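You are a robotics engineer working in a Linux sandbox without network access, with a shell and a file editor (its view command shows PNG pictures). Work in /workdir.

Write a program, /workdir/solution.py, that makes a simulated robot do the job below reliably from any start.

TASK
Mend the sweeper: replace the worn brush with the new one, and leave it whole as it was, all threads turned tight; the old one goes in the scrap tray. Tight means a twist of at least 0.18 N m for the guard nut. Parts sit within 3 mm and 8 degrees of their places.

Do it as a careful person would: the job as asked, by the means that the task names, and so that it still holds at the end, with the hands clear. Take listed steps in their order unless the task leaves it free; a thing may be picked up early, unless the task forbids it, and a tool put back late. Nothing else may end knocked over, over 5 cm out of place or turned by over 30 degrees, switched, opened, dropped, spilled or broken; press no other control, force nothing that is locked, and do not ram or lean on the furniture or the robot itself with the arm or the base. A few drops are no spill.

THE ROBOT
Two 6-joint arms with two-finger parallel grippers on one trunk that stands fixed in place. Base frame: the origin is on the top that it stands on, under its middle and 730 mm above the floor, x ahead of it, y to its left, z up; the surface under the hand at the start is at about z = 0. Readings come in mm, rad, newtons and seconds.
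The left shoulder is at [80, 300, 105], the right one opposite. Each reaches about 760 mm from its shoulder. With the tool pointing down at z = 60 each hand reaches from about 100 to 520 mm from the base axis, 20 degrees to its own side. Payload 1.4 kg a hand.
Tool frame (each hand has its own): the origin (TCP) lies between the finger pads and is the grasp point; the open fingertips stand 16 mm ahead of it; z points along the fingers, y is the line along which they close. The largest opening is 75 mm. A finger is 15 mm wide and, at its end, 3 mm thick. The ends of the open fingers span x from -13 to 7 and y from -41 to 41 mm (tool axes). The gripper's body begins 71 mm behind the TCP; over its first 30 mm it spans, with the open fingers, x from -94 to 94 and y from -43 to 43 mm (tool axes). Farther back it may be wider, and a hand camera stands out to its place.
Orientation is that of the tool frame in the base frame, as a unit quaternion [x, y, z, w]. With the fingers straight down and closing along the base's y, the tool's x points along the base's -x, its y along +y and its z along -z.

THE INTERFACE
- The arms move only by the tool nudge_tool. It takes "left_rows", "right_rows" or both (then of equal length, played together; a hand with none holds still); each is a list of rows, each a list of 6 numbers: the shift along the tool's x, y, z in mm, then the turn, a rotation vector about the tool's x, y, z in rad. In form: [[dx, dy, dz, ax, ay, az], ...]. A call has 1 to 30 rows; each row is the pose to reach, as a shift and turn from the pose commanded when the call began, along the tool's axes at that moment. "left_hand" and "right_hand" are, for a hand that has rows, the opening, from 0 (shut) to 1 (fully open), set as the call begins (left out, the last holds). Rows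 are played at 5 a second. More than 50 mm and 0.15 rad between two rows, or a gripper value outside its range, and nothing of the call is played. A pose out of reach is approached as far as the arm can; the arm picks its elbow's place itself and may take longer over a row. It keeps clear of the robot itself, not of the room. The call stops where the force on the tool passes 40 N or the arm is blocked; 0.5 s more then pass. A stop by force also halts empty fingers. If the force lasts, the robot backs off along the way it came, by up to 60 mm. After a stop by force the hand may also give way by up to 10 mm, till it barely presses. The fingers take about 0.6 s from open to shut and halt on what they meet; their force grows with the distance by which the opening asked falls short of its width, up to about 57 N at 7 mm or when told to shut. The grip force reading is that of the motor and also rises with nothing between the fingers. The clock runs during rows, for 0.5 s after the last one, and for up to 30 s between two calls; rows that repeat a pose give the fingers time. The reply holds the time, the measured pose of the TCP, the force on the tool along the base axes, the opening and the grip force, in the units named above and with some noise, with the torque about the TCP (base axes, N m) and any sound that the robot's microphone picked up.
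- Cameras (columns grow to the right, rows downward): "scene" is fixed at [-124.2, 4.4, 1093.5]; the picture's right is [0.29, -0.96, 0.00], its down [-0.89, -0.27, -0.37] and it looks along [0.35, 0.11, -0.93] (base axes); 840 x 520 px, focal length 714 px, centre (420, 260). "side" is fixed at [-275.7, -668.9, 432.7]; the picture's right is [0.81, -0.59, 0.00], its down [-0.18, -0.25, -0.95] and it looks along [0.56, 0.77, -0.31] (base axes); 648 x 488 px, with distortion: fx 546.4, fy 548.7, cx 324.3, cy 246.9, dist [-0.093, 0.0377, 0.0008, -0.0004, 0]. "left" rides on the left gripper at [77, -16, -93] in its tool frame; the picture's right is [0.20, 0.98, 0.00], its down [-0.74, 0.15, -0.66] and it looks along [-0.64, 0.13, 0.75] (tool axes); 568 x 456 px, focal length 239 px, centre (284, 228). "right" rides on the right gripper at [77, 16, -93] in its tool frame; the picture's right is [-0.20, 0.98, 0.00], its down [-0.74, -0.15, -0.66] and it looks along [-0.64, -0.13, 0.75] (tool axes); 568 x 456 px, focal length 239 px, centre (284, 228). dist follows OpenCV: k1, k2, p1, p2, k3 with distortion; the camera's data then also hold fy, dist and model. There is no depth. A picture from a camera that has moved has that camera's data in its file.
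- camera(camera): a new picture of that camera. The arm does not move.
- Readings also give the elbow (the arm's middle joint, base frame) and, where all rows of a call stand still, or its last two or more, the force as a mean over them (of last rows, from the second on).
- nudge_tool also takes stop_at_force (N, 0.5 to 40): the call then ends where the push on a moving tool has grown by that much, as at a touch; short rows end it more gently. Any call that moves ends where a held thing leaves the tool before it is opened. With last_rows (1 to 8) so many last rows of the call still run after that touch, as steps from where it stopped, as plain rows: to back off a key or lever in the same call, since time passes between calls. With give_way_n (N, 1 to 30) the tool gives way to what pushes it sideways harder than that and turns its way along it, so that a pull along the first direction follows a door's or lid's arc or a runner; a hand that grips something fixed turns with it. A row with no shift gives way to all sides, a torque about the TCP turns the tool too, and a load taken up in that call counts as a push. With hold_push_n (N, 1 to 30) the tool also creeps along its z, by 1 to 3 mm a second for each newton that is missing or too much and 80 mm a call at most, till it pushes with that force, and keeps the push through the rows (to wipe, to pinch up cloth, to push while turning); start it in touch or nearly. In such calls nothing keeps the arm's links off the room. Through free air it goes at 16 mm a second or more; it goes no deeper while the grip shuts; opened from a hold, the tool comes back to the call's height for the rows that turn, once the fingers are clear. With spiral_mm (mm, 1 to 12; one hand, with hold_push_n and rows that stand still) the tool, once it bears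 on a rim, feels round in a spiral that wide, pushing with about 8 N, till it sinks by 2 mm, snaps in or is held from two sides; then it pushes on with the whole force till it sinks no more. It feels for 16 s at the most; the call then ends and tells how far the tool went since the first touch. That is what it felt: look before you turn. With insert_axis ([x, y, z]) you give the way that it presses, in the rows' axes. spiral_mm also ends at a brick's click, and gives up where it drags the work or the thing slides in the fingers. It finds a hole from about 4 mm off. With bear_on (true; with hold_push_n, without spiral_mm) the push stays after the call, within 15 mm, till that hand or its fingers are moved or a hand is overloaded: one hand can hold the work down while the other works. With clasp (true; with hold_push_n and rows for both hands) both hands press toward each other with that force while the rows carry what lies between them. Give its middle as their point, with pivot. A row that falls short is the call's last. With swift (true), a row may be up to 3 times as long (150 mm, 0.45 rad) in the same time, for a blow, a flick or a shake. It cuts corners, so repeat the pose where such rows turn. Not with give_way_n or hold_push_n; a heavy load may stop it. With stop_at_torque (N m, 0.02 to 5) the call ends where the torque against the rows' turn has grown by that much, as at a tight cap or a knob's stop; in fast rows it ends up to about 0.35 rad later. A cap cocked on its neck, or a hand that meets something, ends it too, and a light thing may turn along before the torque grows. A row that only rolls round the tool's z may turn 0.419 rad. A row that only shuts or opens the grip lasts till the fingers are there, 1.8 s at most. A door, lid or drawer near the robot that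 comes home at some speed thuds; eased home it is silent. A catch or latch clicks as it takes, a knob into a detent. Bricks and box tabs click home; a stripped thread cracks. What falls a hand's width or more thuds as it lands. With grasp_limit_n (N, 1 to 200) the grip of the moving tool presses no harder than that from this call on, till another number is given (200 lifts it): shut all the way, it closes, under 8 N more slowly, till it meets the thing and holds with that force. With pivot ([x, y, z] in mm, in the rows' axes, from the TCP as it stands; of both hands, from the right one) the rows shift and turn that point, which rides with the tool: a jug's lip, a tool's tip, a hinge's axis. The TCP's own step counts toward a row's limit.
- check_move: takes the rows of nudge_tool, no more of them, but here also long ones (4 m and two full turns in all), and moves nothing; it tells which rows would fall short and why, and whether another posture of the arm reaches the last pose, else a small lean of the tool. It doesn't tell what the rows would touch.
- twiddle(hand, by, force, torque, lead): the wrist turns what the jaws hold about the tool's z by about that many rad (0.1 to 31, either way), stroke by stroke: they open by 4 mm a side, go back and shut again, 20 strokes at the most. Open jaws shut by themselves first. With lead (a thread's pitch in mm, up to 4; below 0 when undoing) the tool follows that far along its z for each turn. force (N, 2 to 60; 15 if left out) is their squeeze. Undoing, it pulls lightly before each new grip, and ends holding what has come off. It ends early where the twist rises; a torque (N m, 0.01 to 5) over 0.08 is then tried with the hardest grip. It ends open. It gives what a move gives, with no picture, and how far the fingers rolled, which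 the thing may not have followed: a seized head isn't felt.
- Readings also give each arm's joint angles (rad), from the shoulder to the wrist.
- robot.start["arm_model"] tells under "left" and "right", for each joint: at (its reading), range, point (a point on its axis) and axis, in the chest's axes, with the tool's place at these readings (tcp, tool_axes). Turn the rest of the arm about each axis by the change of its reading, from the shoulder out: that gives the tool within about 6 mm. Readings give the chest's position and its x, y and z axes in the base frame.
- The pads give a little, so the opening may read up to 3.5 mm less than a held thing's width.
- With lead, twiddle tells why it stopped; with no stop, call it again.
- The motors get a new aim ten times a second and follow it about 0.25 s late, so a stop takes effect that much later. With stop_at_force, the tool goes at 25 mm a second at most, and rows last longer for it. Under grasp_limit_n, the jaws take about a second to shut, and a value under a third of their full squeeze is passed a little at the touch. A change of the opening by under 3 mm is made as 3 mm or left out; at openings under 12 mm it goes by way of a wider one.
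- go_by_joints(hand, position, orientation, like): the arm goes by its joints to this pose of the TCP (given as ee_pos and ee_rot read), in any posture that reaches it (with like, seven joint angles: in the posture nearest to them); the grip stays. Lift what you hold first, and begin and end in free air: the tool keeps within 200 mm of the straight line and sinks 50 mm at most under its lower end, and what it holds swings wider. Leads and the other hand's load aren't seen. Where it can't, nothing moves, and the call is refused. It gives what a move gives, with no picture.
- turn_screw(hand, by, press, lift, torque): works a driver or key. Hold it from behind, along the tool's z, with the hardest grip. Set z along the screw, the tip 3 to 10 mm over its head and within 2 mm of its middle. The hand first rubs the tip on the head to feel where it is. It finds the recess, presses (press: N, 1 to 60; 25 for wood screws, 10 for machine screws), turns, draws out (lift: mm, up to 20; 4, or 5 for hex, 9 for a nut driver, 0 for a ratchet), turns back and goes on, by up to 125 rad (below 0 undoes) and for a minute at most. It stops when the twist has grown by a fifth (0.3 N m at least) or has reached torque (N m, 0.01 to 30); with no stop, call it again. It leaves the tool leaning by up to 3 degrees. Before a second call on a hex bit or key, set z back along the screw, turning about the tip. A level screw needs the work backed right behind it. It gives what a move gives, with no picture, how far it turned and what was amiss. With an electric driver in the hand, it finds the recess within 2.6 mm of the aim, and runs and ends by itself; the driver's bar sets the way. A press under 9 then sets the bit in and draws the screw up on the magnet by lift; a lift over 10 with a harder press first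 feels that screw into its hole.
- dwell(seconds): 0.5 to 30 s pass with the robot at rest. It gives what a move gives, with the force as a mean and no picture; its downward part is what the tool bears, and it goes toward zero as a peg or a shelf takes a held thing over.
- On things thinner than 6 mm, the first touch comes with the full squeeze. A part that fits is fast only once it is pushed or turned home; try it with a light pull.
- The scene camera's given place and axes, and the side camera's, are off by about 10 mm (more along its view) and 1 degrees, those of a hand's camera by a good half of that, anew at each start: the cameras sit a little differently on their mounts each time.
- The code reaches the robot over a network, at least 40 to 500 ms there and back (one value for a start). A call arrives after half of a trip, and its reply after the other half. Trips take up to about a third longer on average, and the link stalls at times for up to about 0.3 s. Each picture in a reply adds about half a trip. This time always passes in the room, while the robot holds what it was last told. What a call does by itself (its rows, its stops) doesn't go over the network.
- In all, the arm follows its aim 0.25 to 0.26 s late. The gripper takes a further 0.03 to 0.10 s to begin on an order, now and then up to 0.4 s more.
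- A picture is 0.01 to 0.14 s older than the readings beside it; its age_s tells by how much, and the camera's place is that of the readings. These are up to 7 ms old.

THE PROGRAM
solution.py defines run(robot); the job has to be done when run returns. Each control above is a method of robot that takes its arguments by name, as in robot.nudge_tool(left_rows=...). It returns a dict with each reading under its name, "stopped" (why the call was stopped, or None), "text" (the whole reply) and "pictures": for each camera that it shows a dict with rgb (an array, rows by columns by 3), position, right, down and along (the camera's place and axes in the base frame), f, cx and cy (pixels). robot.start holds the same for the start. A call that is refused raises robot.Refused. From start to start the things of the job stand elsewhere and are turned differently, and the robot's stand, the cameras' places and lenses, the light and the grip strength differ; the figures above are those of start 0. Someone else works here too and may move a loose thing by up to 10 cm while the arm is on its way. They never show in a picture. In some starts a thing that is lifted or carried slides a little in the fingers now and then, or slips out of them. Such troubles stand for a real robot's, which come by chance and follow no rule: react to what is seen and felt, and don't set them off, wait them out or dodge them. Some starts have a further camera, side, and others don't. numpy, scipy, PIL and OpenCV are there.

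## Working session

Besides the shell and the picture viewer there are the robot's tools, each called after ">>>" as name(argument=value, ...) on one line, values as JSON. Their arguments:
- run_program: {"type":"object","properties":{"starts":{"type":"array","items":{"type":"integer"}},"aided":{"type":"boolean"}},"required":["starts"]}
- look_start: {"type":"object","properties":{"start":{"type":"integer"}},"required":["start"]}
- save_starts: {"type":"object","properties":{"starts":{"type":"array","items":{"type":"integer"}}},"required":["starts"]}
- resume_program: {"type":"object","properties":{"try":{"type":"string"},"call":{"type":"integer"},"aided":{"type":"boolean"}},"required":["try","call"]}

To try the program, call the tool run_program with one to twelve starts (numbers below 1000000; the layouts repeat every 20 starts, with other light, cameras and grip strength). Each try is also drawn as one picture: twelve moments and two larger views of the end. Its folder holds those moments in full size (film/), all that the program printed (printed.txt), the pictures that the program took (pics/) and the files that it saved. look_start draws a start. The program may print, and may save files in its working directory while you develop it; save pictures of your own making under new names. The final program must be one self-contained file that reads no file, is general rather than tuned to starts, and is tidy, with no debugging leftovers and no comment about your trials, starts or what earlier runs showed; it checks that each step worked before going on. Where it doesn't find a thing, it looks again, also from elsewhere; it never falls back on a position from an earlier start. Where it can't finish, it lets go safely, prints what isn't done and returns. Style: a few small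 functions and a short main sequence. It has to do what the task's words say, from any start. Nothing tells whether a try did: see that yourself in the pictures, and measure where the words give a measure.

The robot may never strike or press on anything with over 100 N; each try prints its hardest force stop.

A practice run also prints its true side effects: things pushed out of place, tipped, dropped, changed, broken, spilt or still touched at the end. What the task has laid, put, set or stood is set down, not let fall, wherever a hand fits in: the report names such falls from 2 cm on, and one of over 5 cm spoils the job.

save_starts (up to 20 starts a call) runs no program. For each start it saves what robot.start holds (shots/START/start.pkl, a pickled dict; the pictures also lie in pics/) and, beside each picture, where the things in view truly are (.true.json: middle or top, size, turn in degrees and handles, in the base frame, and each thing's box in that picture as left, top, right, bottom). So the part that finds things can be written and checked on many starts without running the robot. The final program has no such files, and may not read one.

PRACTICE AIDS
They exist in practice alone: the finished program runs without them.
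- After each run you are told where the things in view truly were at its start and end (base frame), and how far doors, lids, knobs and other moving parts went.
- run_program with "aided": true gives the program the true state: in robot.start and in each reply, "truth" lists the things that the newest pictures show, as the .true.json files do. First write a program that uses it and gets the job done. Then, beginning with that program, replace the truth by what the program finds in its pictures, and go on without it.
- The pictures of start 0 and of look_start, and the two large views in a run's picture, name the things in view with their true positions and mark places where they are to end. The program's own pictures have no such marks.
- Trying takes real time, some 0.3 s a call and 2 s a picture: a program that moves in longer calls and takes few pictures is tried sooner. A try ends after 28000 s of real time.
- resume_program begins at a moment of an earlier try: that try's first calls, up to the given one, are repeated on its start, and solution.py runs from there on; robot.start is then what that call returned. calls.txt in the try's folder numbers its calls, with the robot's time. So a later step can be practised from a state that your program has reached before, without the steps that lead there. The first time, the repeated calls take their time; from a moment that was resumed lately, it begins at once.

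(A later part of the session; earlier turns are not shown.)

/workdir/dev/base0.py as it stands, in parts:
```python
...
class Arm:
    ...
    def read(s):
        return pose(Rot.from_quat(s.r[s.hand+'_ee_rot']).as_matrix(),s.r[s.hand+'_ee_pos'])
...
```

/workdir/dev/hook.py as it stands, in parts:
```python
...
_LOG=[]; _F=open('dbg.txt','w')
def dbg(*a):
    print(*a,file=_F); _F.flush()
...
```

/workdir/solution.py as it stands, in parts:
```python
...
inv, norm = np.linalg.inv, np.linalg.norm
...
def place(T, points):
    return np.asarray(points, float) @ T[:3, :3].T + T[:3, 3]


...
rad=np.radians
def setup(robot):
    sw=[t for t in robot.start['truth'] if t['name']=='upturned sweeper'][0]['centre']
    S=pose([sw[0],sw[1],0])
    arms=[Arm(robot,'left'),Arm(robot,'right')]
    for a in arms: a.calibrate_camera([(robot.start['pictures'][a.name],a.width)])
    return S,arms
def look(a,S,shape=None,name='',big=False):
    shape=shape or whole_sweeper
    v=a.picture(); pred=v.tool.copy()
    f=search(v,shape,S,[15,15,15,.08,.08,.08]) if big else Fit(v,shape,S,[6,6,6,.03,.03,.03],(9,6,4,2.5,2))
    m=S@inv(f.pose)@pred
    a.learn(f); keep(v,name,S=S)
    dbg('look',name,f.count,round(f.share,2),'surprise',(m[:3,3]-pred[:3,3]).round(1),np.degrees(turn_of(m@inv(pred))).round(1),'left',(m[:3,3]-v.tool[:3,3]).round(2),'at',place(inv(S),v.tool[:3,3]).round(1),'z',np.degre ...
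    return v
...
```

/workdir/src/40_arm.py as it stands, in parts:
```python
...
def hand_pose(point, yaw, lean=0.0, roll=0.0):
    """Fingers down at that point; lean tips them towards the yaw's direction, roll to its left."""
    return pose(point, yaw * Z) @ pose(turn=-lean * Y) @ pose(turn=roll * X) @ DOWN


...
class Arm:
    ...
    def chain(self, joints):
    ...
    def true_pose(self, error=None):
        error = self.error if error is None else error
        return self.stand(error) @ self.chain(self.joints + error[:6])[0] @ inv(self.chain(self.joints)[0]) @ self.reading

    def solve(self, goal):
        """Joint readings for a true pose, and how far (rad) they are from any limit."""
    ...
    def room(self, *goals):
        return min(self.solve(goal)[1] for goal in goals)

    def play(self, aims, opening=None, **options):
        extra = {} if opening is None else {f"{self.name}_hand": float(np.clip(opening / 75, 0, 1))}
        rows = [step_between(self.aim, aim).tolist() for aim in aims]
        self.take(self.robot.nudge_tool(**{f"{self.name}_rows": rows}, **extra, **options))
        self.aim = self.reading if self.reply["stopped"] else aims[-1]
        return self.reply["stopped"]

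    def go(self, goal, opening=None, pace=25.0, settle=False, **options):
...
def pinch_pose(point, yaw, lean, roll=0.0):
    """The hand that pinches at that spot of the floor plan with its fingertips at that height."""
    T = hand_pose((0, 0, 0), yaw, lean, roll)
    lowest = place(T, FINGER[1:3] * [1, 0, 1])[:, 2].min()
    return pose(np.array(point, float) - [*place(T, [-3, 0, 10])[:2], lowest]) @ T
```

```bash
cd /workdir; cat src/30_shapes.py src/40_arm.py
```

```text
# ---------------------------------------------------------------- shapes
# The sweeper's frame lies on the table under its middle, y along the brush and the label at -x.
# Guard and nut have theirs in the middle of the underside, a brush in its centre.

DECK, DECK_RADIUS, STUD = 72.0, 162.0, 97.0
GUARD_HALF, GUARD_THICK, WINDOW_HALF = (29.0, 110.0), 9.0, (17.8, 71.2)
NUT_RADIUS, NUT_THICK = 13.0, 12.0
TIP = 16.0
FINGER = np.array([[-53.2, 2.3, -36.9], [-7.95, -0.45, 13.3], [3.55, 0.35, 16.0], [4.6, 2.65, 15.5],
                   [4.75, 7.5, -11.9], [4.65, 24.8, -52.9]])
FINGER_ROOT = np.array([[5, 30, -62], [5, 32, -80], [-60, 32, -80], [-60, 0, -80], [5, 0, -80]])
DECK_MARKS = np.vstack(
    [loop(corners(-100, 0, DECK, 25.2, 45.3), GREY), loop(corners(76.1, 0, DECK, 28.4, 55.6), GREY, -1, 5)]
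    + [loop(corners(131.1, s * 42, DECK, 9.6, 9.5), WARM) for s in (1, -1)]
    + [loop(corners(x, s * y, DECK, 4, 8), GREY, -1) for x, y in ((76.2, 128.2), (122.2, 85.1)) for s in (1, -1)]
    + [ring([-100.2, s * 110.3, DECK + 1], 3.9, GREY, 1, 8) for s in (1, -1)])
DECK_RIM = ring([0, 0, DECK - 0.3], DECK_RADIUS + 0.1, GREY, -1, 160)


def deck(eye):
    far_side = ((eye[:2] - DECK_RIM[:, :2]) * DECK_RIM[:, :2]).sum(1) < -10 * DECK_RADIUS
    return np.vstack([DECK_MARKS, DECK_RIM[far_side]])


def guard(eye):
    top = corners(0, 0, GUARD_THICK, *GUARD_HALF)
    rows = [loop(corners(0, 0, GUARD_THICK, *WINDOW_HALF), WARM, -1)]
    for a, b in zip(top, np.roll(top, -1, 0)):
        drop = GUARD_THICK * Z * ((eye - a) @ np.cross(b - a, Z) > 0)
        rows.append(stroke(a - drop, b - drop, WARM))
    return np.vstack(rows)


def whole_sweeper(eye):
    return np.vstack([deck(eye), moved(pose(DECK * Z), guard(eye - DECK * Z))])


def finger_points(points, width, side):
    return (points + [0, width / 2, 0]) * [1, side, 1]


def fingers(width):
    rows = []
    for side in (-1, 1):
        p = finger_points(FINGER, width, side)
        rows += [stroke(a, b, GREY, side, gap=2.0, trim=1.0) for a, b in zip(p, p[1:])]
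    return np.vstack(rows)


def hand_mask(view, tool, width):
    mask = np.zeros_like(view.hidden)
    parts = [np.array([[x, y, z] for x in (-60, 25) for y in (-70, 70) for z in (-71, -100)])]
    for side in (-1, 1):
        p = finger_points(np.vstack([FINGER, FINGER_ROOT]), width, side)
        parts += [p[:5], p[[0, 1, *range(4, len(p))]]]
    for part in parts:
        at = np.clip(view.project(place(tool, part)), -3000, 3000)
        cv2.fillConvexPoly(mask, cv2.convexHull(at.round().astype(np.int32)), 1)
    return cv2.dilate(mask, np.ones((7, 7), np.uint8))


# ---------------------------------------------------------------- an arm

DOWN = np.diag([-1.0, 1.0, -1.0, 1.0])
ERROR_SPREAD = np.r_[np.radians([1.2, 1.4, 1.4, 1.4, 1.2, 2.5]), 12, 12, 1.5, np.radians(1.5)]
ERROR_DRIFT = np.r_[np.radians([0.25, 0.15, 0.2, 0.2, 0.2, 0.2]), 0.4, 0.4, 0.3, np.radians(0.05)]
MOUNT_SLACK = [5, 5, 8, 0.006, 0.006, 0.008]


class Unfinished(Exception):
    """A step that can't be done."""


def hand_pose(point, yaw, lean=0.0, roll=0.0):
    """Fingers down at that point; lean tips them towards the yaw's direction, roll to its left."""
    return pose(point, yaw * Z) @ pose(turn=-lean * Y) @ pose(turn=roll * X) @ DOWN


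def step_between(A, B):
    D = inv(A) @ B
    return np.r_[D[:3, 3], turn_of(D)]


class Arm:
    """Poses are true ones.  `error` holds the joints' offsets and the arm's misplacement (x, y, z, yaw),
    learnt from the hand camera's pictures of the sweeper; `aim` is the pose last commanded."""

    def __init__(self, robot, name):
        self.robot, self.name, self.side = robot, name, 1 if name == "left" else -1
        model, chest = robot.start["arm_model"][name], np.array(robot.start["chest position"])
        self.real = [i for i, axis in enumerate(model["axis"]) if norm(axis) > 0.5]
        self.rest, self.limits, self.axes, self.pivots = (
            np.array(model[key], float)[self.real] for key in ("at", "range", "axis", "point"))
        self.axes, self.pivots = unit(self.axes), self.pivots + chest
        self.rest_pose = frame(model["tcp"] + chest, np.array(model["tool_axes"]).T)
        self.error, self.doubt = np.zeros(10), np.diag(ERROR_SPREAD ** 2)
        self.take(robot.start)
        self.aim = self.reading
        self.given_mount = inv(self.reading) @ View(robot.start["pictures"][name]).eye
        self.mount = self.given_mount

    def take(self, reply):
        get = lambda key: np.array(reply[f"{self.name}_{key}"], float)
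        self.reading = pose(get("ee_pos"), Rotation.from_quat(get("ee_rot")).as_rotvec())
        self.joints, self.width = get("joint angles")[self.real], float(get("width"))
        self.force, self.torque, self.reply = get("ft_force"), get("ft_torque"), reply
        return reply

    def chain(self, joints):
        T, axes, pivots = np.eye(4), [], []
        for axis, pivot, angle in zip(self.axes, self.pivots, joints - self.rest):
            axes.append(T[:3, :3] @ axis)
            pivots.append(place(T, pivot))
            link = pose(turn=axis * angle)
            link[:3, 3] = pivot - link[:3, :3] @ pivot
            T = T @ link
        T = T @ self.rest_pose
        return T, np.hstack([np.cross(axes, T[:3, 3] - pivots), axes]).T

    def stand(self, error):
        return pose(error[6:9], error[9] * Z)

    def true_pose(self, error=None):
        error = self.error if error is None else error
        return self.stand(error) @ self.chain(self.joints + error[:6])[0] @ inv(self.chain(self.joints)[0]) @ self.reading

    def solve(self, goal):
        """Joint readings for a true pose, and how far (rad) they are from any limit."""
        goal = inv(self.stand(self.error)) @ goal
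        joints, way = self.rest.copy(), goal[:3, 3] - self.pivots[0]
        joints[0] += np.arctan2(way[1], way[0]) * self.axes[0, 2]
        across = inv(self.chain(joints)[0])[:3, :3] @ goal[:3, :3]
        joints[5] += np.arctan2(across[1, 0] - across[0, 1], across[0, 0] + across[1, 1]) * np.sign(self.axes[5] @ self.rest_pose[:3, 2])
        for _ in range(25):
            T, slope = self.chain(joints)
            miss = np.r_[goal[:3, 3] - T[:3, 3], cv2.Rodrigues(goal[:3, :3] @ T[:3, :3].T)[0].ravel()]
            if norm(miss[:3]) + 200 * norm(miss[3:]) < 0.02:
                joints = joints - self.error[:6]
                joints[5] = (joints[5] + np.pi) % (2 * np.pi) - np.pi
                room = np.minimum(joints - self.limits[:, 0], self.limits[:, 1] - joints)
                return joints, min(room.min(), 0.5 * room[2] - 0.1)
            step = np.linalg.solve(slope, miss)
            joints = joints + step * min(1, 0.4 / abs(step).max())
        return joints, -1.0

    def room(self, *goals):
        return min(self.solve(goal)[1] for goal in goals)

    def play(self, aims, opening=None, **options):
        extra = {} if opening is None else {f"{self.name}_hand": float(np.clip(opening / 75, 0, 1))}
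        rows = [step_between(self.aim, aim).tolist() for aim in aims]
        self.take(self.robot.nudge_tool(**{f"{self.name}_rows": rows}, **extra, **options))
        self.aim = self.reading if self.reply["stopped"] else aims[-1]
        return self.reply["stopped"]

    def go(self, goal, opening=None, pace=25.0, settle=False, **options):
        joints, room = self.solve(goal)
        if room < 0:
            raise Unfinished(f"the {self.name} arm can't reach {goal[:3, 3].round()}")
        end = self.chain(joints)[0]
        start = self.joints + np.linalg.solve(self.chain(self.joints)[1], np.r_[
            self.aim[:3, 3] - self.reading[:3, 3], turn_of(self.aim @ inv(self.reading))])
        n = int(np.ceil(max(norm(end[:3, 3] - self.aim[:3, 3]) / pace, abs(joints - start).max() * 250 / pace, 1)))
        aims = [self.chain(start + (joints - start) * (i + 1) / n)[0] for i in range(n)]
        if settle:
            aims += [self.chain(joints + np.array(settle[0]) * k)[0] for k in settle[1]]
        for i in range(0, len(aims), 22):
            if self.play(aims[i:i + 22], opening, **options):
                return self.reply["stopped"]

    def grip(self, opening, **options):
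        self.play([self.aim] * 4, opening, **options)

    def picture(self):
        return self.situate(View(self.robot.camera(camera=self.name)["pictures"][self.name]))

    def situate(self, view):
        view.tool = self.true_pose()
        view.eye = view.tool @ self.mount
        view.hidden = hand_mask(view, view.tool, self.width)
        return view

    def calibrate_camera(self, shots):
        """Finds the camera's true place on the hand from the outline of the fingers."""
        fits = []
        for picture, width in shots:
            view, outline = View(picture), moved(inv(self.given_mount), fingers(width))
            fits.append(search(view, lambda eye: outline, view.eye, MOUNT_SLACK, 30))
        fits = [fit for fit in fits if fit.share > 0.6]
        if fits:
            x = np.linalg.solve(sum(f.firmness for f in fits), sum(f.firmness @ f.x for f in fits)) * MOUNT_SLACK
            self.mount = self.given_mount @ inv(pose(x[:3], x[3:]))
        return len(fits)

    def learn(self, fit):
        """Updates the arm's error from a fit of a thing that is known to stand at the fit's guess."""
        def seen_at(error):
            return step_between(fit.guess, fit.view.tool @ inv(self.true_pose(error)) @ fit.guess) / fit.slack

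        here = seen_at(self.error)
        slope = np.array([(seen_at(self.error + 1e-3 * e * ERROR_SPREAD) - here) / (1e-3 * e @ ERROR_SPREAD) for e in np.eye(10)]).T
        doubt = self.doubt + np.diag(ERROR_DRIFT ** 2)
        gain = doubt @ slope.T @ inv(slope @ doubt @ slope.T + 4 * inv(fit.firmness))
        self.error = self.error + gain @ (fit.x - here)
        self.doubt = doubt - gain @ slope @ doubt
        self.situate(fit.view)


def pinch_pose(point, yaw, lean, roll=0.0):
    """The hand that pinches at that spot of the floor plan with its fingertips at that height."""
    T = hand_pose((0, 0, 0), yaw, lean, roll)
    lowest = place(T, FINGER[1:3] * [1, 0, 1])[:, 2].min()
    return pose(np.array(point, float) - [*place(T, [-3, 0, 10])[:2], lowest]) @ T
```

```bash
cd /workdir; cat dev/mk.sh dev/exp_common.py dev/hook.py dev/common.py dev/exp1.py dev/mont.py; cat dev/ba.py
```

```text
#!/bin/bash
# dev build of an experiment
cd /workdir; cat src/[0-8]*.py dev/exp_common.py $1 dev/hook.py > solution.py
rad=np.radians
def setup(robot):
    sw=[t for t in robot.start['truth'] if t['name']=='upturned sweeper'][0]['centre']
    S=pose([sw[0],sw[1],0])
    arms=[Arm(robot,'left'),Arm(robot,'right')]
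    for a in arms: a.calibrate_camera([(robot.start['pictures'][a.name],a.width)])
    return S,arms
def look(a,S,shape=None,name='',big=False):
    shape=shape or whole_sweeper
    v=a.picture(); pred=v.tool.copy()
    f=search(v,shape,S,[15,15,15,.08,.08,.08]) if big else Fit(v,shape,S,[6,6,6,.03,.03,.03],(9,6,4,2.5,2))
    m=S@inv(f.pose)@pred
    a.learn(f); keep(v,name,S=S)
    dbg('look',name,f.count,round(f.share,2),'surprise',(m[:3,3]-pred[:3,3]).round(1),np.degrees(turn_of(m@inv(pred))).round(1),'left',(m[:3,3]-v.tool[:3,3]).round(2),'at',place(inv(S),v.tool[:3,3]).round(1),'z',np.degrees(v.tool[:2,2]).round(1))
    return v

# ---- development only
import pickle as _pk, traceback as _tb
_LOG=[]; _F=open('dbg.txt','w')
def dbg(*a):
    print(*a,file=_F); _F.flush()
def pv(T): return f'{T[:3,3].round(1)} {np.degrees(turn_of(T)).round(1)}'
np.set_printoptions(suppress=True,linewidth=200)
class _Spy:
    def __init__(s,r): s._r=r; s.start=r.start; s.Refused=r.Refused; s.n=0
    def __getattr__(s,k):
        f=getattr(s._r,k)
        def g(**a):
            r=f(**a); s.n+=1
            txt=[l for l in r['text'].split('\n') if not l.startswith(('left_','right_','chest','clock','taken','left joints','right joints'))]
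            h='left' if ('left_rows' in a or a.get('hand')=='left') else 'right'
            aa={x:(f'{len(y)}x{np.round(y[-1],2).tolist()}' if x.endswith('_rows') and x!='last_rows' else (round(y,2) if isinstance(y,float) else y)) for x,y in a.items()}
            dbg(f'  [{s.n}]',k,aa,*([f"t={r['clock']} p={r[h+'_ee_pos']} F={r[h+'_ft_force']} M={r[h+'_ft_torque']} w={r[h+'_width']} g={r[h+'_gripper_force']}"] if 'clock' in r else []),*txt)
            s.last=r
            return r
        return g
def keep(view,name,**k):
    _LOG.append(dict(name=name,rgb=view.rgb,f=view.f,centre=view.centre,eye=view.eye.copy(),tool=getattr(view,'tool',None),hidden=np.packbits(view.hidden),**k))
_run=run
def run(robot):
    try: _run(_Spy(robot))
    except Exception:
        dbg(_tb.format_exc()); raise
    finally: _pk.dump(_LOG,open('views.pkl','wb'))
import sys,glob,pickle,json; sys.path.insert(0,'/workdir/dev')
for _f in sorted(glob.glob('/workdir/src/[0-8]*.py')): exec(compile(open(_f).read(),_f,'exec'))
def logs(run):
    out=[]
    for r in pickle.load(open(run+'/log.pkl','rb')):
        for c,p in r['pictures'].items():
            p=dict(p); h=r['hand']; p['hand']=h; p['cam']=c; p['name']=r['name']; p['read']=r['read']; p['cmd']=r['cmd']; p['truth']=r.get('truth'); p['run']=run
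            p['w']=r['read'][h+'_width']; p['tool']=pose(r['read'][h+'_ee_pos'],Rotation.from_quat(r['read'][h+'_ee_rot']).as_rotvec())
            out.append(p)
    return out
def loadpic(f):
    p=json.load(open(f[:-4]+'.json')); p['rgb']=cv2.imread(f)[:,:,::-1].copy(); return p
def mont(ims,cols):
    h=max(i.shape[0] for i in ims);w=max(i.shape[1] for i in ims); rows=-(-len(ims)//cols)
    M=np.zeros((rows*h,cols*w,3),np.uint8)
    for k,i in enumerate(ims): M[k//cols*h:k//cols*h+i.shape[0],k%cols*w:k%cols*w+i.shape[1]]=i
    return M
def gam(im,g=0.6): return (255*(im/255.)**g).astype(np.uint8)
def up(im,s): return cv2.resize(im,None,fx=s,fy=s,interpolation=cv2.INTER_CUBIC if s>1 else cv2.INTER_AREA)
def save(f,im): cv2.imwrite(f,np.ascontiguousarray(im[:,:,::-1]))
def draw(fits,s=1,text=''):
    if not isinstance(fits,list): fits=[fits]
    v=fits[0].view; im=gam(v.rgb,0.7); im[v.hidden>0]//=2; im=up(im,s)
    for f in fits:
        for p,h in zip(f.view.project(place(f.pose,f.outline[:,:3])),f.hits):
            cv2.circle(im,tuple((p*s*4-2).astype(int)),3,(0,255,0) if h else (255,0,255),-1,cv2.LINE_AA,2)
    cv2.putText(im,text+' '.join(f'{f.count} {f.share:.2f}' for f in fits),(3,14),0,0.5,(255,255,0),1)
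    return im
def ortho(v,z,x0,x1,y0,y1,s,T=np.eye(4)):
    A,B=np.meshgrid(np.arange(x1,x0,-1/s),np.arange(y1,y0,-1/s),indexing='ij')
    uv=v.project(place(T,np.stack([A,B,A*0+z],-1))).astype(np.float32)
    return cv2.remap(v.rgb,uv[...,0]-0.5,uv[...,1]-0.5,cv2.INTER_CUBIC)
def pv(T): return f'{T[:3,3].round(1)} {np.degrees(turn_of(T)).round(1)}'
np.set_printoptions(suppress=True,linewidth=200)
def views(run):
    out=[]
    for d in pickle.load(open(run+'/views.pkl','rb')):
        e=d['eye']; v=View(dict(rgb=d['rgb'],f=d['f'],cx=d['centre'][0],cy=d['centre'][1],position=e[:3,3],right=e[:3,0],down=e[:3,1],along=e[:3,2]))
        v.tool=d['tool']; v.hidden=np.unpackbits(d['hidden'])[:v.hidden.size].reshape(v.hidden.shape); v.name=d['name']; v.d=d; out.append(v)
    return out
def run(robot):
    S,(L,R)=setup(robot)
    L.go(hand_pose([290,296,150],0,rad(10)))
    L.go(S@hand_pose([-30,97,150],rad(-30),rad(15))); look(L,S,big=True)
    G=S@hand_pose([0,97,125],rad(-30))
    L.go(G); look(L,S)
    rng=np.random.default_rng(0)
    D=np.radians([.5,.5,.6,.8,1,1])
    for nm,st in [('none',False),('hold',(D,[0,0,0])),('d1',(D,[1,-.8,.6,-.45,.3,-.2,.1,0])),('d2',(D,[1,1,-.75,-.75,.55,.55,-.35,-.35,.2,.2,-.1,-.1,0])),('d3',(D*1.8,[1,-.85,.7,-.6,.5,-.4,.3,-.2,.1,0]))]:
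        for k in range(4):
            d=[[15,0,5],[0,15,5],[-15,0,15],[0,-15,10]][k]
            L.go(pose(d)@G); L.go(G,settle=st)
            e=L.reading[:3,3]-L.aim[:3,3]; v=look(L,S,name=nm)
            dbg('RES',nm,'read-aim',e.round(1),(L.reading[:3,3]-L.aim[:3,3]).round(1),'true-goal',(v.tool[:3,3]-G[:3,3]).round(1),np.degrees(turn_of(v.tool@inv(G))).round(1))
    # touch down on the deck
    for k in range(2):
        G=S@hand_pose([-60,80,100],rad(-30))
        L.go(pose([0,0,20])@G,opening=30); L.go(G); look(L,S); L.go(G); look(L,S)
        dbg(L.go(pose([0,0,-20])@G,pace=2.5,stop_at_force=4)); look(L,S,name='touch')
        L.play([L.aim]*2); look(L,S,name='touch2')
    L.go(pose([0,0,30])@G,opening=45)
    G=S@hand_pose([0,97,112],rad(-30))
    L.go(pose([0,0,10])@G); L.go(G); look(L,S); L.go(G); look(L,S)
    G=S@hand_pose([0,97,99],rad(-30))
    L.go(G); look(L,S); L.go(G); look(L,S,name='pre')
    for k in range(4):
        L.take(robot.twiddle(hand='left',by=-6.3,force=30,lead=-1.0)); L.aim=L.reading
        look(L,S,name='tw')
import sys,cv2,numpy as np
# usage: mont.py out cols scale [crop x0,y0,x1,y1|-] files...
out,cols,sc,crop=sys.argv[1],int(sys.argv[2]),float(sys.argv[3]),sys.argv[4]
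ims=[]
for f in sys.argv[5:]:
    im=cv2.imread(f)
    if crop!='-':
        x0,y0,x1,y1=map(int,crop.split(',')); im=im[y0:y1,x0:x1]
    im=cv2.resize(im,None,fx=sc,fy=sc,interpolation=cv2.INTER_CUBIC if sc>1 else cv2.INTER_AREA)
    cv2.putText(im,'/'.join(f.split('/')[-3::2])[-30:],(3,12),0,0.42,(0,255,255),1)
    ims.append(im)
h=max(i.shape[0] for i in ims);w=max(i.shape[1] for i in ims)
rows=-(-len(ims)//cols)
M=np.zeros((rows*h,cols*w,3),np.uint8)
for k,i in enumerate(ims): M[k//cols*h:k//cols*h+i.shape[0],k%cols*w:k%cols*w+i.shape[1]]=i
cv2.imwrite(out,M)
def bundle(model,D,items,free,iters=5,reaches=(4,3,2,2,2,2,2)):
    """items: list of [view, pose]"""
    D={k:v+1.234e-3 for k,v in D.items()}
    for it in range(iters):
        n=len(free); H=np.eye(n)*0.05; g=np.zeros(n); allm=[]
        for item in items:
            v,T=item[:2]
            f=Fit(v,lambda e:model(D,e),T,[15,15,15,.08,.08,.08],(3,2)); T=item[1]=f.pose
            C=inv(v.eye)@T; eye=inv(C)[:3,3]; o=model(D,eye)
            at,nr=v.trace(moved(C,o)); ok=v.shows(at)&(place(C,o[:,:3])[:,2]>20)
            off,con=v.edges(at[ok],nr[ok],o[ok,6],reaches[it]); tg=at[ok]+off[:,None]*nr[ok]
            m=lambda C,o:((v.pixels(place(C,o[ok,:3]))-tg)*nr[ok]).sum(1)
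            m0=m(C,o); w=np.clip((con-.02)/.08,0,1)/(1+(m0/(reaches[it]/3))**2)**2
            Jp=np.array([(m(C@pose(e[:3]*1e-4,e[3:]*1e-6),o)-m0)/1e-4 for e in np.eye(6)])
            Jd=[]
            for k in free:
                o2=model({**D,k:D[k]+1e-5},eye); Jd.append((m(C,o2)-m0)/1e-5 if len(o2)==len(o) else m0*0)
            Jd=np.array(Jd); A=np.linalg.solve(Jp*w@Jp.T,Jp*w)
            Jr=Jd-(A@Jd.T).T@Jp; mr=m0-(A@m0)@Jp
            H+=Jr*w@Jr.T; g+=Jr*w@mr; allm.append(m0[con>.04])
        d=-np.linalg.solve(H,g)
        for k,x in zip(free,d): D[k]+=x
        allm=np.concatenate(allm); print('med',np.median(abs(allm)).round(3),'in',(abs(allm)<1).mean().round(3))
    print({k:round(float(D[k]),2) for k in free}); return D
```

View /workdir/start0/pics/000_scene.png

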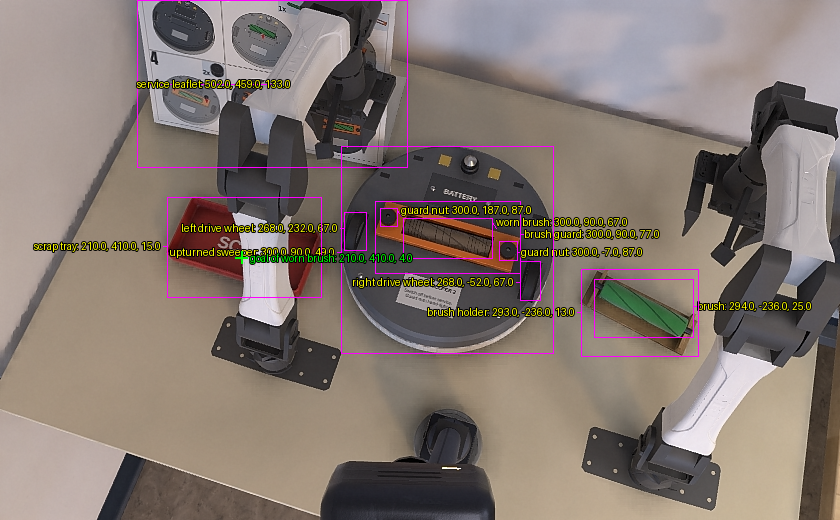

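View /workdir/runs/004_start0/film.png

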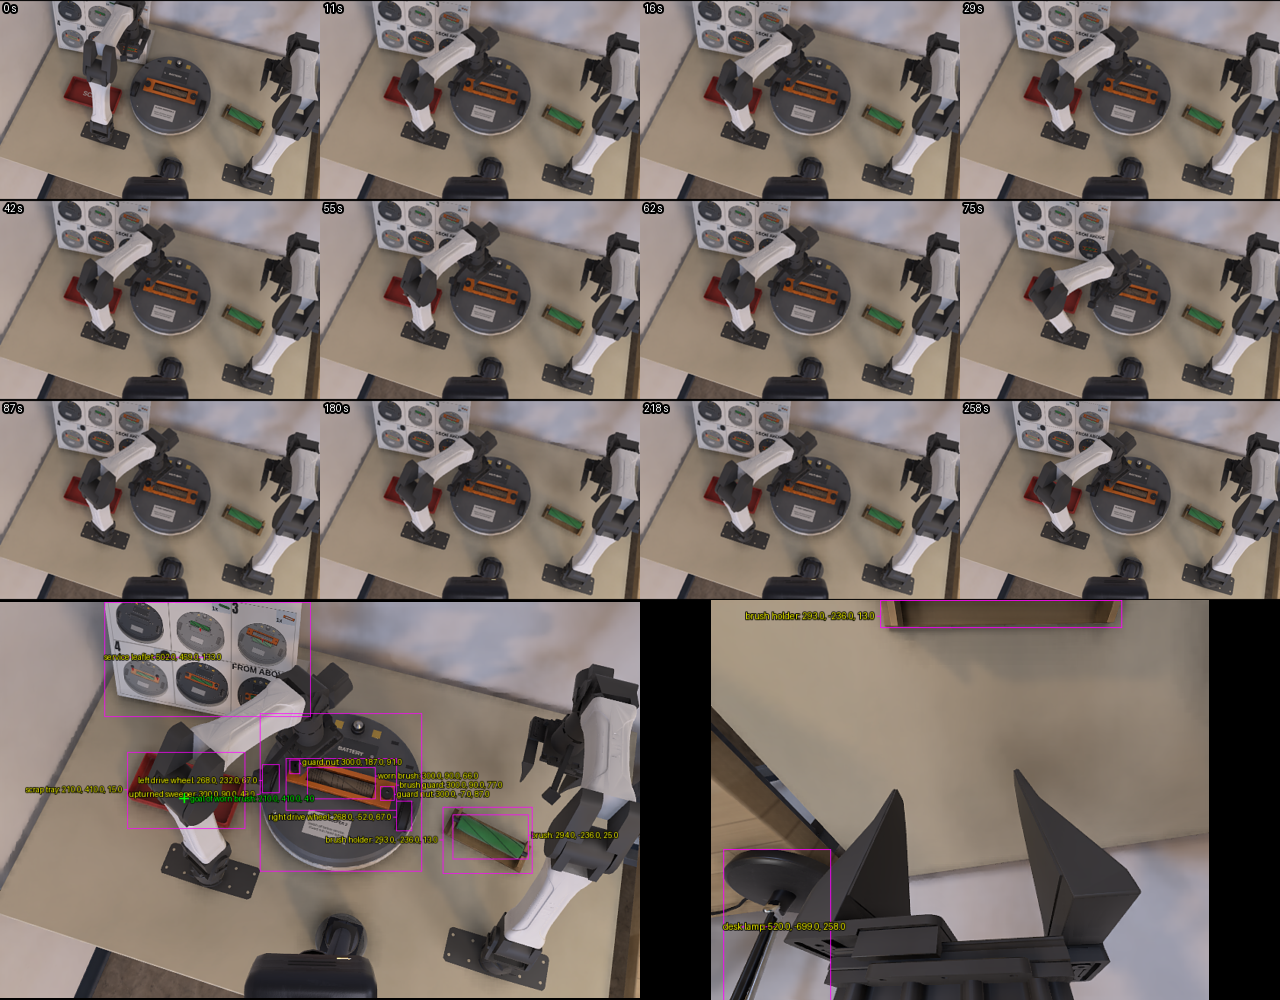

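```bash
cd /workdir; tail -30 runs/004_start0/dbg.txt | cut -c1-420; cat shots/0/pics/*scene.true.json | head -c 3500
```

```text
look touch 233 0.87 surprise [0.  0.  0.3] [-0.  -0.1  0. ] left [-0.01  0.    0.  ] at [-60.7  79.7  88.4] z [-0.  0.]
  [82] nudge_tool {'left_rows': '2x[0.0, 0.0, 0.0, -0.0, 0.0, -0.0]'} t=82.7 p=[239.5, 167.5, 88.6] F=[0.6, 0.4, -0.7] M=[0.03, -0.01, 0.0] w=30.4 g=0.1
  [83] camera {'camera': 'left'}
look touch2 231 0.86 surprise [0.1 0.  0. ] [0. 0. 0.] left [0.   0.   0.01] at [-60.7  79.7  88.4] z [-0.  0.]
  [84] nudge_tool {'left_rows': '2x[-0.71, -1.3, -41.13, 0.0, 0.0, 0.0]', 'left_hand': 0.6} t=84.0 p=[238.7, 167.9, 126.5] F=[-0.7, 0.6, -2.0] M=[0.01, -0.03, 0.01] w=45.2 g=0.1
  [85] nudge_tool {'left_rows': '3x[-44.7, 44.46, 7.1, -0.0, -0.0, 0.0]'} t=85.2 p=[298.2, 184.7, 122.0] F=[-0.4, 0.5, -1.1] M=[-0.01, -0.01, 0.02] w=45.2 g=0.2
  [86] nudge_tool {'left_rows': '1x[0.06, 0.25, 10.0, 0.0, -0.0, -0.0]'} t=86.0 p=[300.8, 184.3, 114.5] F=[-0.5, 0.3, -0.3] M=[0.01, 0.0, 0.0] w=45.2 g=0.1
  [87] camera {'camera': 'left'}
look  397 0.92 surprise [-0.2 -0.4 -0.1] [-0.1  0.1 -0. ] left [ 0.01  0.01 -0.02] at [ -0.   95.8 114.8] z [-0.2 -0. ]
  [88] nudge_tool {'left_rows': '1x[0.02, 0.46, -0.1, -0.0, -0.0, -0.0]'} t=87.0 p=[300.7, 183.9, 113.0] F=[0.3, -0.5, 1.1] M=[0.03, 0.04, 0.0] w=45.2 g=0.1
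  [89] camera {'camera': 'left'}
look  396 0.93 surprise [0.2 0.1 0. ] [-0.1  0.   0. ] left [ 0.03  0.01 -0.  ] at [  0.2  95.7 113.4] z [-0.1 -0. ]
  [90] nudge_tool {'left_rows': '1x[0.16, 0.14, 13.04, -0.0, 0.0, 0.0]'} t=88.0 p=[301.1, 184.0, 101.2] F=[-0.3, 0.1, 0.9] M=[0.05, 0.02, 0.01] w=45.2 g=0.1
  [91] camera {'camera': 'left'}
look  364 0.93 surprise [-0.2 -0.2 -0.3] [-0.  0. -0.] left [ 0.    0.   -0.02] at [  0.4  95.6 101.3] z [ 0.1 -0.2]
  [92] nudge_tool {'left_rows': '1x[-0.07, 0.23, -0.29, -0.0, -0.0, -0.0]'} t=89.0 p=[301.0, 184.0, 101.2] F=[0.8, -0.9, 0.9] M=[-0.02, -0.02, 0.0] w=45.2 g=0.1
  [93] camera {'camera': 'left'}
look pre 359 0.92 surprise [ 0.1 -0.1 -0.1] [-0. -0. -0.] left [ 0.01  0.   -0.  ] at [  0.4  95.7 101.3] z [ 0.1 -0.2]
  [94] twiddle {'hand': 'left', 'by': -6.3, 'force': 30, 'lead': -1.0} t=142.7 p=[298.5, 186.3, 101.4] F=[-0.7, 0.1, 0.6] M=[0.05, -0.02, 0.0] w=58.9 g=0.0 fingers rolled: -6.301 strokes: 5
  [95] camera {'camera': 'left'}
look tw 350 0.93 surprise [0.7 0.6 0.1] [-0.  -0.   0.1] left [ 0.03  0.02 -0.01] at [ -1.7  98.2 101.5] z [0.5 0.2]
  [96] twiddle {'hand': 'left', 'by': -6.3, 'force': 30, 'lead': -1.0} t=180.3 p=[299.4, 186.0, 103.2] F=[0.8, 0.3, -0.5] M=[0.01, 0.0, 0.01] w=39.1 g=0.0 fingers rolled: -6.301 strokes: 4
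  [97] camera {'camera': 'left'}
look tw 370 0.92 surprise [-0.5  0.  -0. ] [ 0.   0.1 -0. ] left [0.   0.   0.01] at [ -1.2  98.  103.2] z [ 1.9 -0.7]
  [98] twiddle {'hand': 'left', 'by': -6.3, 'force': 30, 'lead': -1.0} t=218.4 p=[299.7, 186.4, 103.3] F=[0.6, 0.6, 0.4] M=[-0.03, 0.01, -0.01] w=39.1 g=0.0 fingers rolled: -6.301 strokes: 4
  [99] camera {'camera': 'left'}
look tw 369 0.92 surprise [-0.1 -0.3 -0.1] [ 0.  -0.  -0.1] left [ 0.01 -0.    0.  ] at [ -0.9  97.8 103.3] z [ 2.5 -0.7]
  [100] twiddle {'hand': 'left', 'by': -6.3, 'force': 30, 'lead': -1.0} t=257.6 p=[298.2, 186.8, 103.4] F=[-0.6, 0.0, 0.3] M=[0.04, -0.04, -0.01] w=38.8 g=0.1 fingers rolled: -6.301 strokes: 4
  [101] camera {'camera': 'left'}
look tw 382 0.93 surprise [-0.   0.2  0.2] [-0. -0.  0.] left [-0.01  0.   -0.  ] at [ -2.1  98.6 103.4] z [ 2.9 -1.3]
{"time_s": 0.0, "things": [{"name": "brush", "centre": [294.0, -236.0, 25.0], "size": [164.0, 34.0, 34.0], "yaw": -102.0, "tilt": 9, "foot_top_z": [6.0, 44.0], "box": [594, 279, 693, 337]}, {"name": "brush guard", "centre": [300.0, 90.0, 77.0], "size": [220.0, 58.0, 9.0], "yaw": -90.0, "tilt": 0, "foot_top_z": [72.0, 81.0], "box": [375, 201, 520, 273]}, {"name": "guard nut", "centre": [300.0, 187.0, 87.0], "size": [26.0, 26.0, 12.0], "yaw": -90.0, "tilt": 0, "foot_top_z": [81.0, 93.0], "box": [380, 208, 397, 226]}, {"name": "guard nut", "centre": [300.0, -7.0, 87.0], "size": [26.0, 26.0, 12.0], "yaw": -90.0, "tilt": 0, "foot_top_z": [81.0, 93.0], "box": [499, 241, 517, 260]}, {"name": "worn brush", "centre": [300.0, 90.0, 67.0], "size": [164.0, 34.0, 34.0], "yaw": -90.0, "tilt": 0, "foot_top_z": [50.0, 84.0], "box": [403, 218, 492, 258]}, {"name": "scrap tray", "top": [210.0, 410.0, 4.0], "size": [220.0, 100.0], "yaw": -90.0}, {"name": "left drive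 wheel", "centre": [268.0, 232.0, 67.0], "moves": "turns", "axis": [0.0, -1.0, 0.0], "pivot": [268.0, 232.0, 67.0], "now": -0.0, "shut_open": [0.0, 360.0], "box": [344, 212, 366, 250]}, {"name": "brush holder", "centre": [293.0, -236.0, 13.0], "size": [64.0, 176.0, 26.0], "yaw": -12.0, "tilt": 0, "foot_top_z": [0.0, 26.0], "box": [581, 269, 698, 356]}, {"name": "service leaflet", "centre": [502.0, 459.0, 133.0], "size": [420.0, 193.0, 265.0], "yaw": -86.0, "tilt": 0, "foot_top_z": [0.0, 265.0], "box": [137, 0, 407, 167]}, {"name": "upturned sweeper", "centre": [300.0, 90.0, 49.0], "size": [336.0, 336.0, 97.0], "yaw": -90.0, "tilt": 0, "foot_top_z": [0.0, 97.0], "box": [341, 146, 553, 353]}, {"name": "scrap tray", "centre": [210.0, 410.0, 15.0], "size": [230.0, 110.0, 30.0], "yaw": -90.0, "tilt": 0, "foot_top_z": [0.0, 30.0], "box": [167, 197, 321, 297]}, {"name": "right drive wheel", "centre": [268.0, -52.0, 67.0], "moves": "turns", "axis": [0.0, -1.0, 0.0], "pivot": [268.0, -52.0, 67.0], "now": -0.0, "shut_open": [0.0, 360.0], "box": [520, 261, 540, 300]}, {"name": "desk lamp", "centre": [520.0, -699.0, 258.0], "size": [170.0, 374.0, 456.0], "yaw": -30.0, "tilt": 0, "foot_top_z": [30.0, 486.0]}]}
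```

```bash
cd /workdir; python3 - <<'E'
import re
s=open('src/40_arm.py').read()
s=s.replace('''MOUNT_SLACK = [5, 5, 8, 0.006, 0.006, 0.008]
''','''MOUNT_SLACK = [5, 5, 8, 0.006, 0.006, 0.008]
WIGGLE = np.outer([1, -0.85, 0.7, -0.6, 0.5, -0.4, 0.3, -0.2, 0.1, 0], np.radians([0.9, 0.9, 1.1, 1.45, 1.8, 1.8]))
''')
s=s.replace('''            aims += [self.chain(joints + np.array(settle[0]) * k)[0] for k in settle[1]]
''','''            aims += [self.chain(joints + wiggle)[0] for wiggle in WIGGLE]
''')
s=s.replace('''    def grip(self, opening, **options):
''','''    def follow(self, goals, opening=None, **options):
        return self.play([self.chain(self.solve(goal)[0])[0] for goal in goals], opening, **options)

    def grip(self, opening, **options):
''')
open('src/40_arm.py','w').write(s)
s=open('dev/hook.py').read()
s=s.replace('''            s.last=r
''','''            s.last=r; _N[0]=s.n
''').replace('_LOG=[];','_LOG=[]; _N=[0];')
s+='''
def truth(robot,*names):
    r=robot.camera(camera='scene'); t=r.get('truth') or []
    dbg('TRUTH',[(x['name'],x['centre'],x.get('yaw'),x.get('tilt'),x.get('foot_top_z')) for x in t if 'centre' in x and x['name'] in names])
    return t
def state(arms,name=''):
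    _LOG.append(dict(name='state '+name,n=_N[0],arms=[dict(mount=a.mount,error=a.error,doubt=a.doubt,aim=a.aim,given_mount=a.given_mount) for a in arms]))
    dbg('STATE',name,_N[0])
'''
open('dev/hook.py','w').write(s)
s=open('dev/common.py').read()
s=s.replace('''        e=d['eye']; v=View''','''        if 'eye' not in d: continue
        e=d['eye']; v=View''')
open('dev/common.py','w').write(s)
E
cat > dev/exp2.py <<'E'
def at(a,S): return place(inv(S)@a.true_pose(),[-3,0,10]).round(1)
def tr(a,name):
    return [(x['centre'],x['yaw'],x['tilt']) for x in a.reply.get('truth',[]) if x['name']==name]
def undo(robot,a,S,fast):
    nut=place(S,[0,a.side*97,81]); way=nut-a.pivots[0]; mid=np.arctan2(way[1],way[0])
    for lean in rad([15,20,25]):
        span=max([s for s in rad(np.arange(20,76,5)) if a.room(*[pinch_pose(nut+z*Z,mid+k*s,lean) for k in (-1,-.5,0,.5,1) for z in (2,25)])>0.07] or [0])
        if span>rad(60): break
    dbg('plan',np.degrees([mid,lean,span]))
    a.go(pinch_pose(nut+50*Z,mid,lean),opening=44); look(a,S,big=True)
    for y in (mid+span,mid,mid-span):
        a.go(pinch_pose(nut+22*Z,y,lean)); look(a,S)
    a.go(pinch_pose(nut+16*Z,mid-span,lean),settle=True); look(a,S)
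    h=2.5; total=0
    a.go(pinch_pose(nut+h*Z,mid-span,lean),pace=7); look(a,S,name='down')
    for k in range(45):
        a.grip(20); dbg('grip',k,at(a,S),a.width)
        n=int(np.ceil(2*span/(0.28 if fast and k else 0.14))); ts=np.arange(1,n+1)/n
        h1=h+2*span/6.283
        a.follow([pinch_pose(nut+(h+(h1-h)*t)*Z,mid+span*(2*t-1),lean) for t in [*ts,1]],**(dict(swift=True) if fast and k else {}))
        h=h1; total+=2*span/6.283; p0=at(a,S); f0=a.force
        if k<2 or total>4.5:
            a.follow([pinch_pose(nut+(h+d)*Z,mid+span,lean) for d in (3,6,6,6)]); p1=at(a,S)
            dbg('PULL',k,round(total,2),p0,p1,(p1-p0)[2].round(1),f0,a.force)
            if p1[2]-p0[2]>2.5:
                st=a.go(pinch_pose(nut+(h+16)*Z,mid+span,lean),pace=3,stop_at_force=7); dbg('LIFT',st,at(a,S),a.width)
                if not st: break
            a.follow([pinch_pose(nut+h*Z,mid+span,lean)]*2)
        a.grip(44)
        n=int(np.ceil(2*span/0.3)); ts=np.arange(1,n+1)/n
        a.follow([pinch_pose(nut+h*Z,mid-span*(2*t-1),lean) for t in [*ts,1,1]],swift=True)
        if k%3==0 or total>6:
            look(a,S,name='tw'); dbg('NUT',k,round(total,2),tr(a,'guard nut'),[x for x in robot.last.get('truth',[]) if x['name']=='guard nut'][0:0],[(x['centre'],x['yaw']) for x in robot.last.get('truth',[]) if x['name']=='guard nut'])
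    look(a,S,name='off'); truth(robot,'guard nut','upturned sweeper')
    a.go(pinch_pose(nut+40*Z,mid,lean)); look(a,S,name='up'); truth(robot,'guard nut')
    return h,mid,lean
def run(robot):
    S,arms=setup(robot); L,R=arms
    L.go(hand_pose([290,296,150],0,rad(10)))
    home={L:hand_pose([230,330,170],0,rad(10)),R:hand_pose([230,-380,170],0,rad(10))}
    R.go(home[R])
    for a in arms:
        h,mid,lean=undo(robot,a,S,a is R); state(arms,'off'+a.name)
        park=place(S,[-127,a.side*60,72]); way=park-a.pivots[0]; yaw=np.arctan2(way[1],way[0])
        a.go(pinch_pose(park+45*Z,yaw,lean)); look(a,S)
        a.go(pinch_pose(park+12*Z,yaw,lean),settle=True); look(a,S)
        dbg('SET',a.go(pinch_pose(park-4*Z,yaw,lean),pace=2,stop_at_force=4),at(a,S)); look(a,S,name='set')
        a.grip(44); look(a,S,name='let'); a.go(pinch_pose(park+20*Z,yaw,lean)); look(a,S,name='parked')
        a.go(pinch_pose(park+60*Z,yaw,lean)); look(a,S,name='parked'); truth(robot,'guard nut')
        a.go(home[a]); state(arms,'parked'+a.name)
    mid=place(S,[0,0,72]); lean=rad(15)
    a=max(arms,key=lambda a:a.room(*[pinch_pose(mid+z*Z,-a.side*np.pi/2,lean) for z in (0,45)])); yaw=-a.side*np.pi/2
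    a.go(pinch_pose(mid+45*Z,yaw,lean),opening=75); look(a,S,name='guard')
    a.go(pinch_pose(mid+20*Z,yaw,lean),settle=True); look(a,S,name='guard')
    dbg('DOWN',a.go(pinch_pose(mid+1.5*Z,yaw,lean),pace=3,stop_at_force=5),at(a,S)); look(a,S,name='guard')
    a.grip(50); look(a,S,name='held')
    dbg('UP',a.go(pinch_pose(mid+40*Z,yaw,lean),pace=4,stop_at_force=12),at(a,S)); look(a,S,deck,name='lifted'); truth(robot,'brush guard','worn brush')
    park=place(S,[-75,0,72])
    a.go(pinch_pose(park+40*Z,yaw,lean)); look(a,S,deck,name='carry')
    a.go(pinch_pose(park+12*Z,yaw,lean),settle=True); look(a,S,deck,name='carry')
    dbg('SET',a.go(pinch_pose(park-4*Z,yaw,lean),pace=2,stop_at_force=4),at(a,S)); look(a,S,deck,name='set')
    a.grip(75); a.go(pinch_pose(park+50*Z,yaw,lean)); look(a,S,deck,name='parked'); truth(robot,'brush guard','worn brush','guard nut')
    state(arms,'guardoff')
    for p,y in (([0,0,60],yaw),([0,0,25],yaw),([-20,a.side*50,60],yaw/2),([0,a.side*97,40],yaw/3)):
        G=pinch_pose(mid+np.array(p),y,lean)
        if a.room(G)>0: a.go(G); look(a,S,deck,name='well')
    a.go(home[a]); truth(robot,'brush guard','worn brush','guard nut'); state(arms,'end')
E
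dev/mk.sh dev/exp2.py; python3 -c "import ast;ast.parse(open('solution.py').read())"
```

```text
(no output)
```

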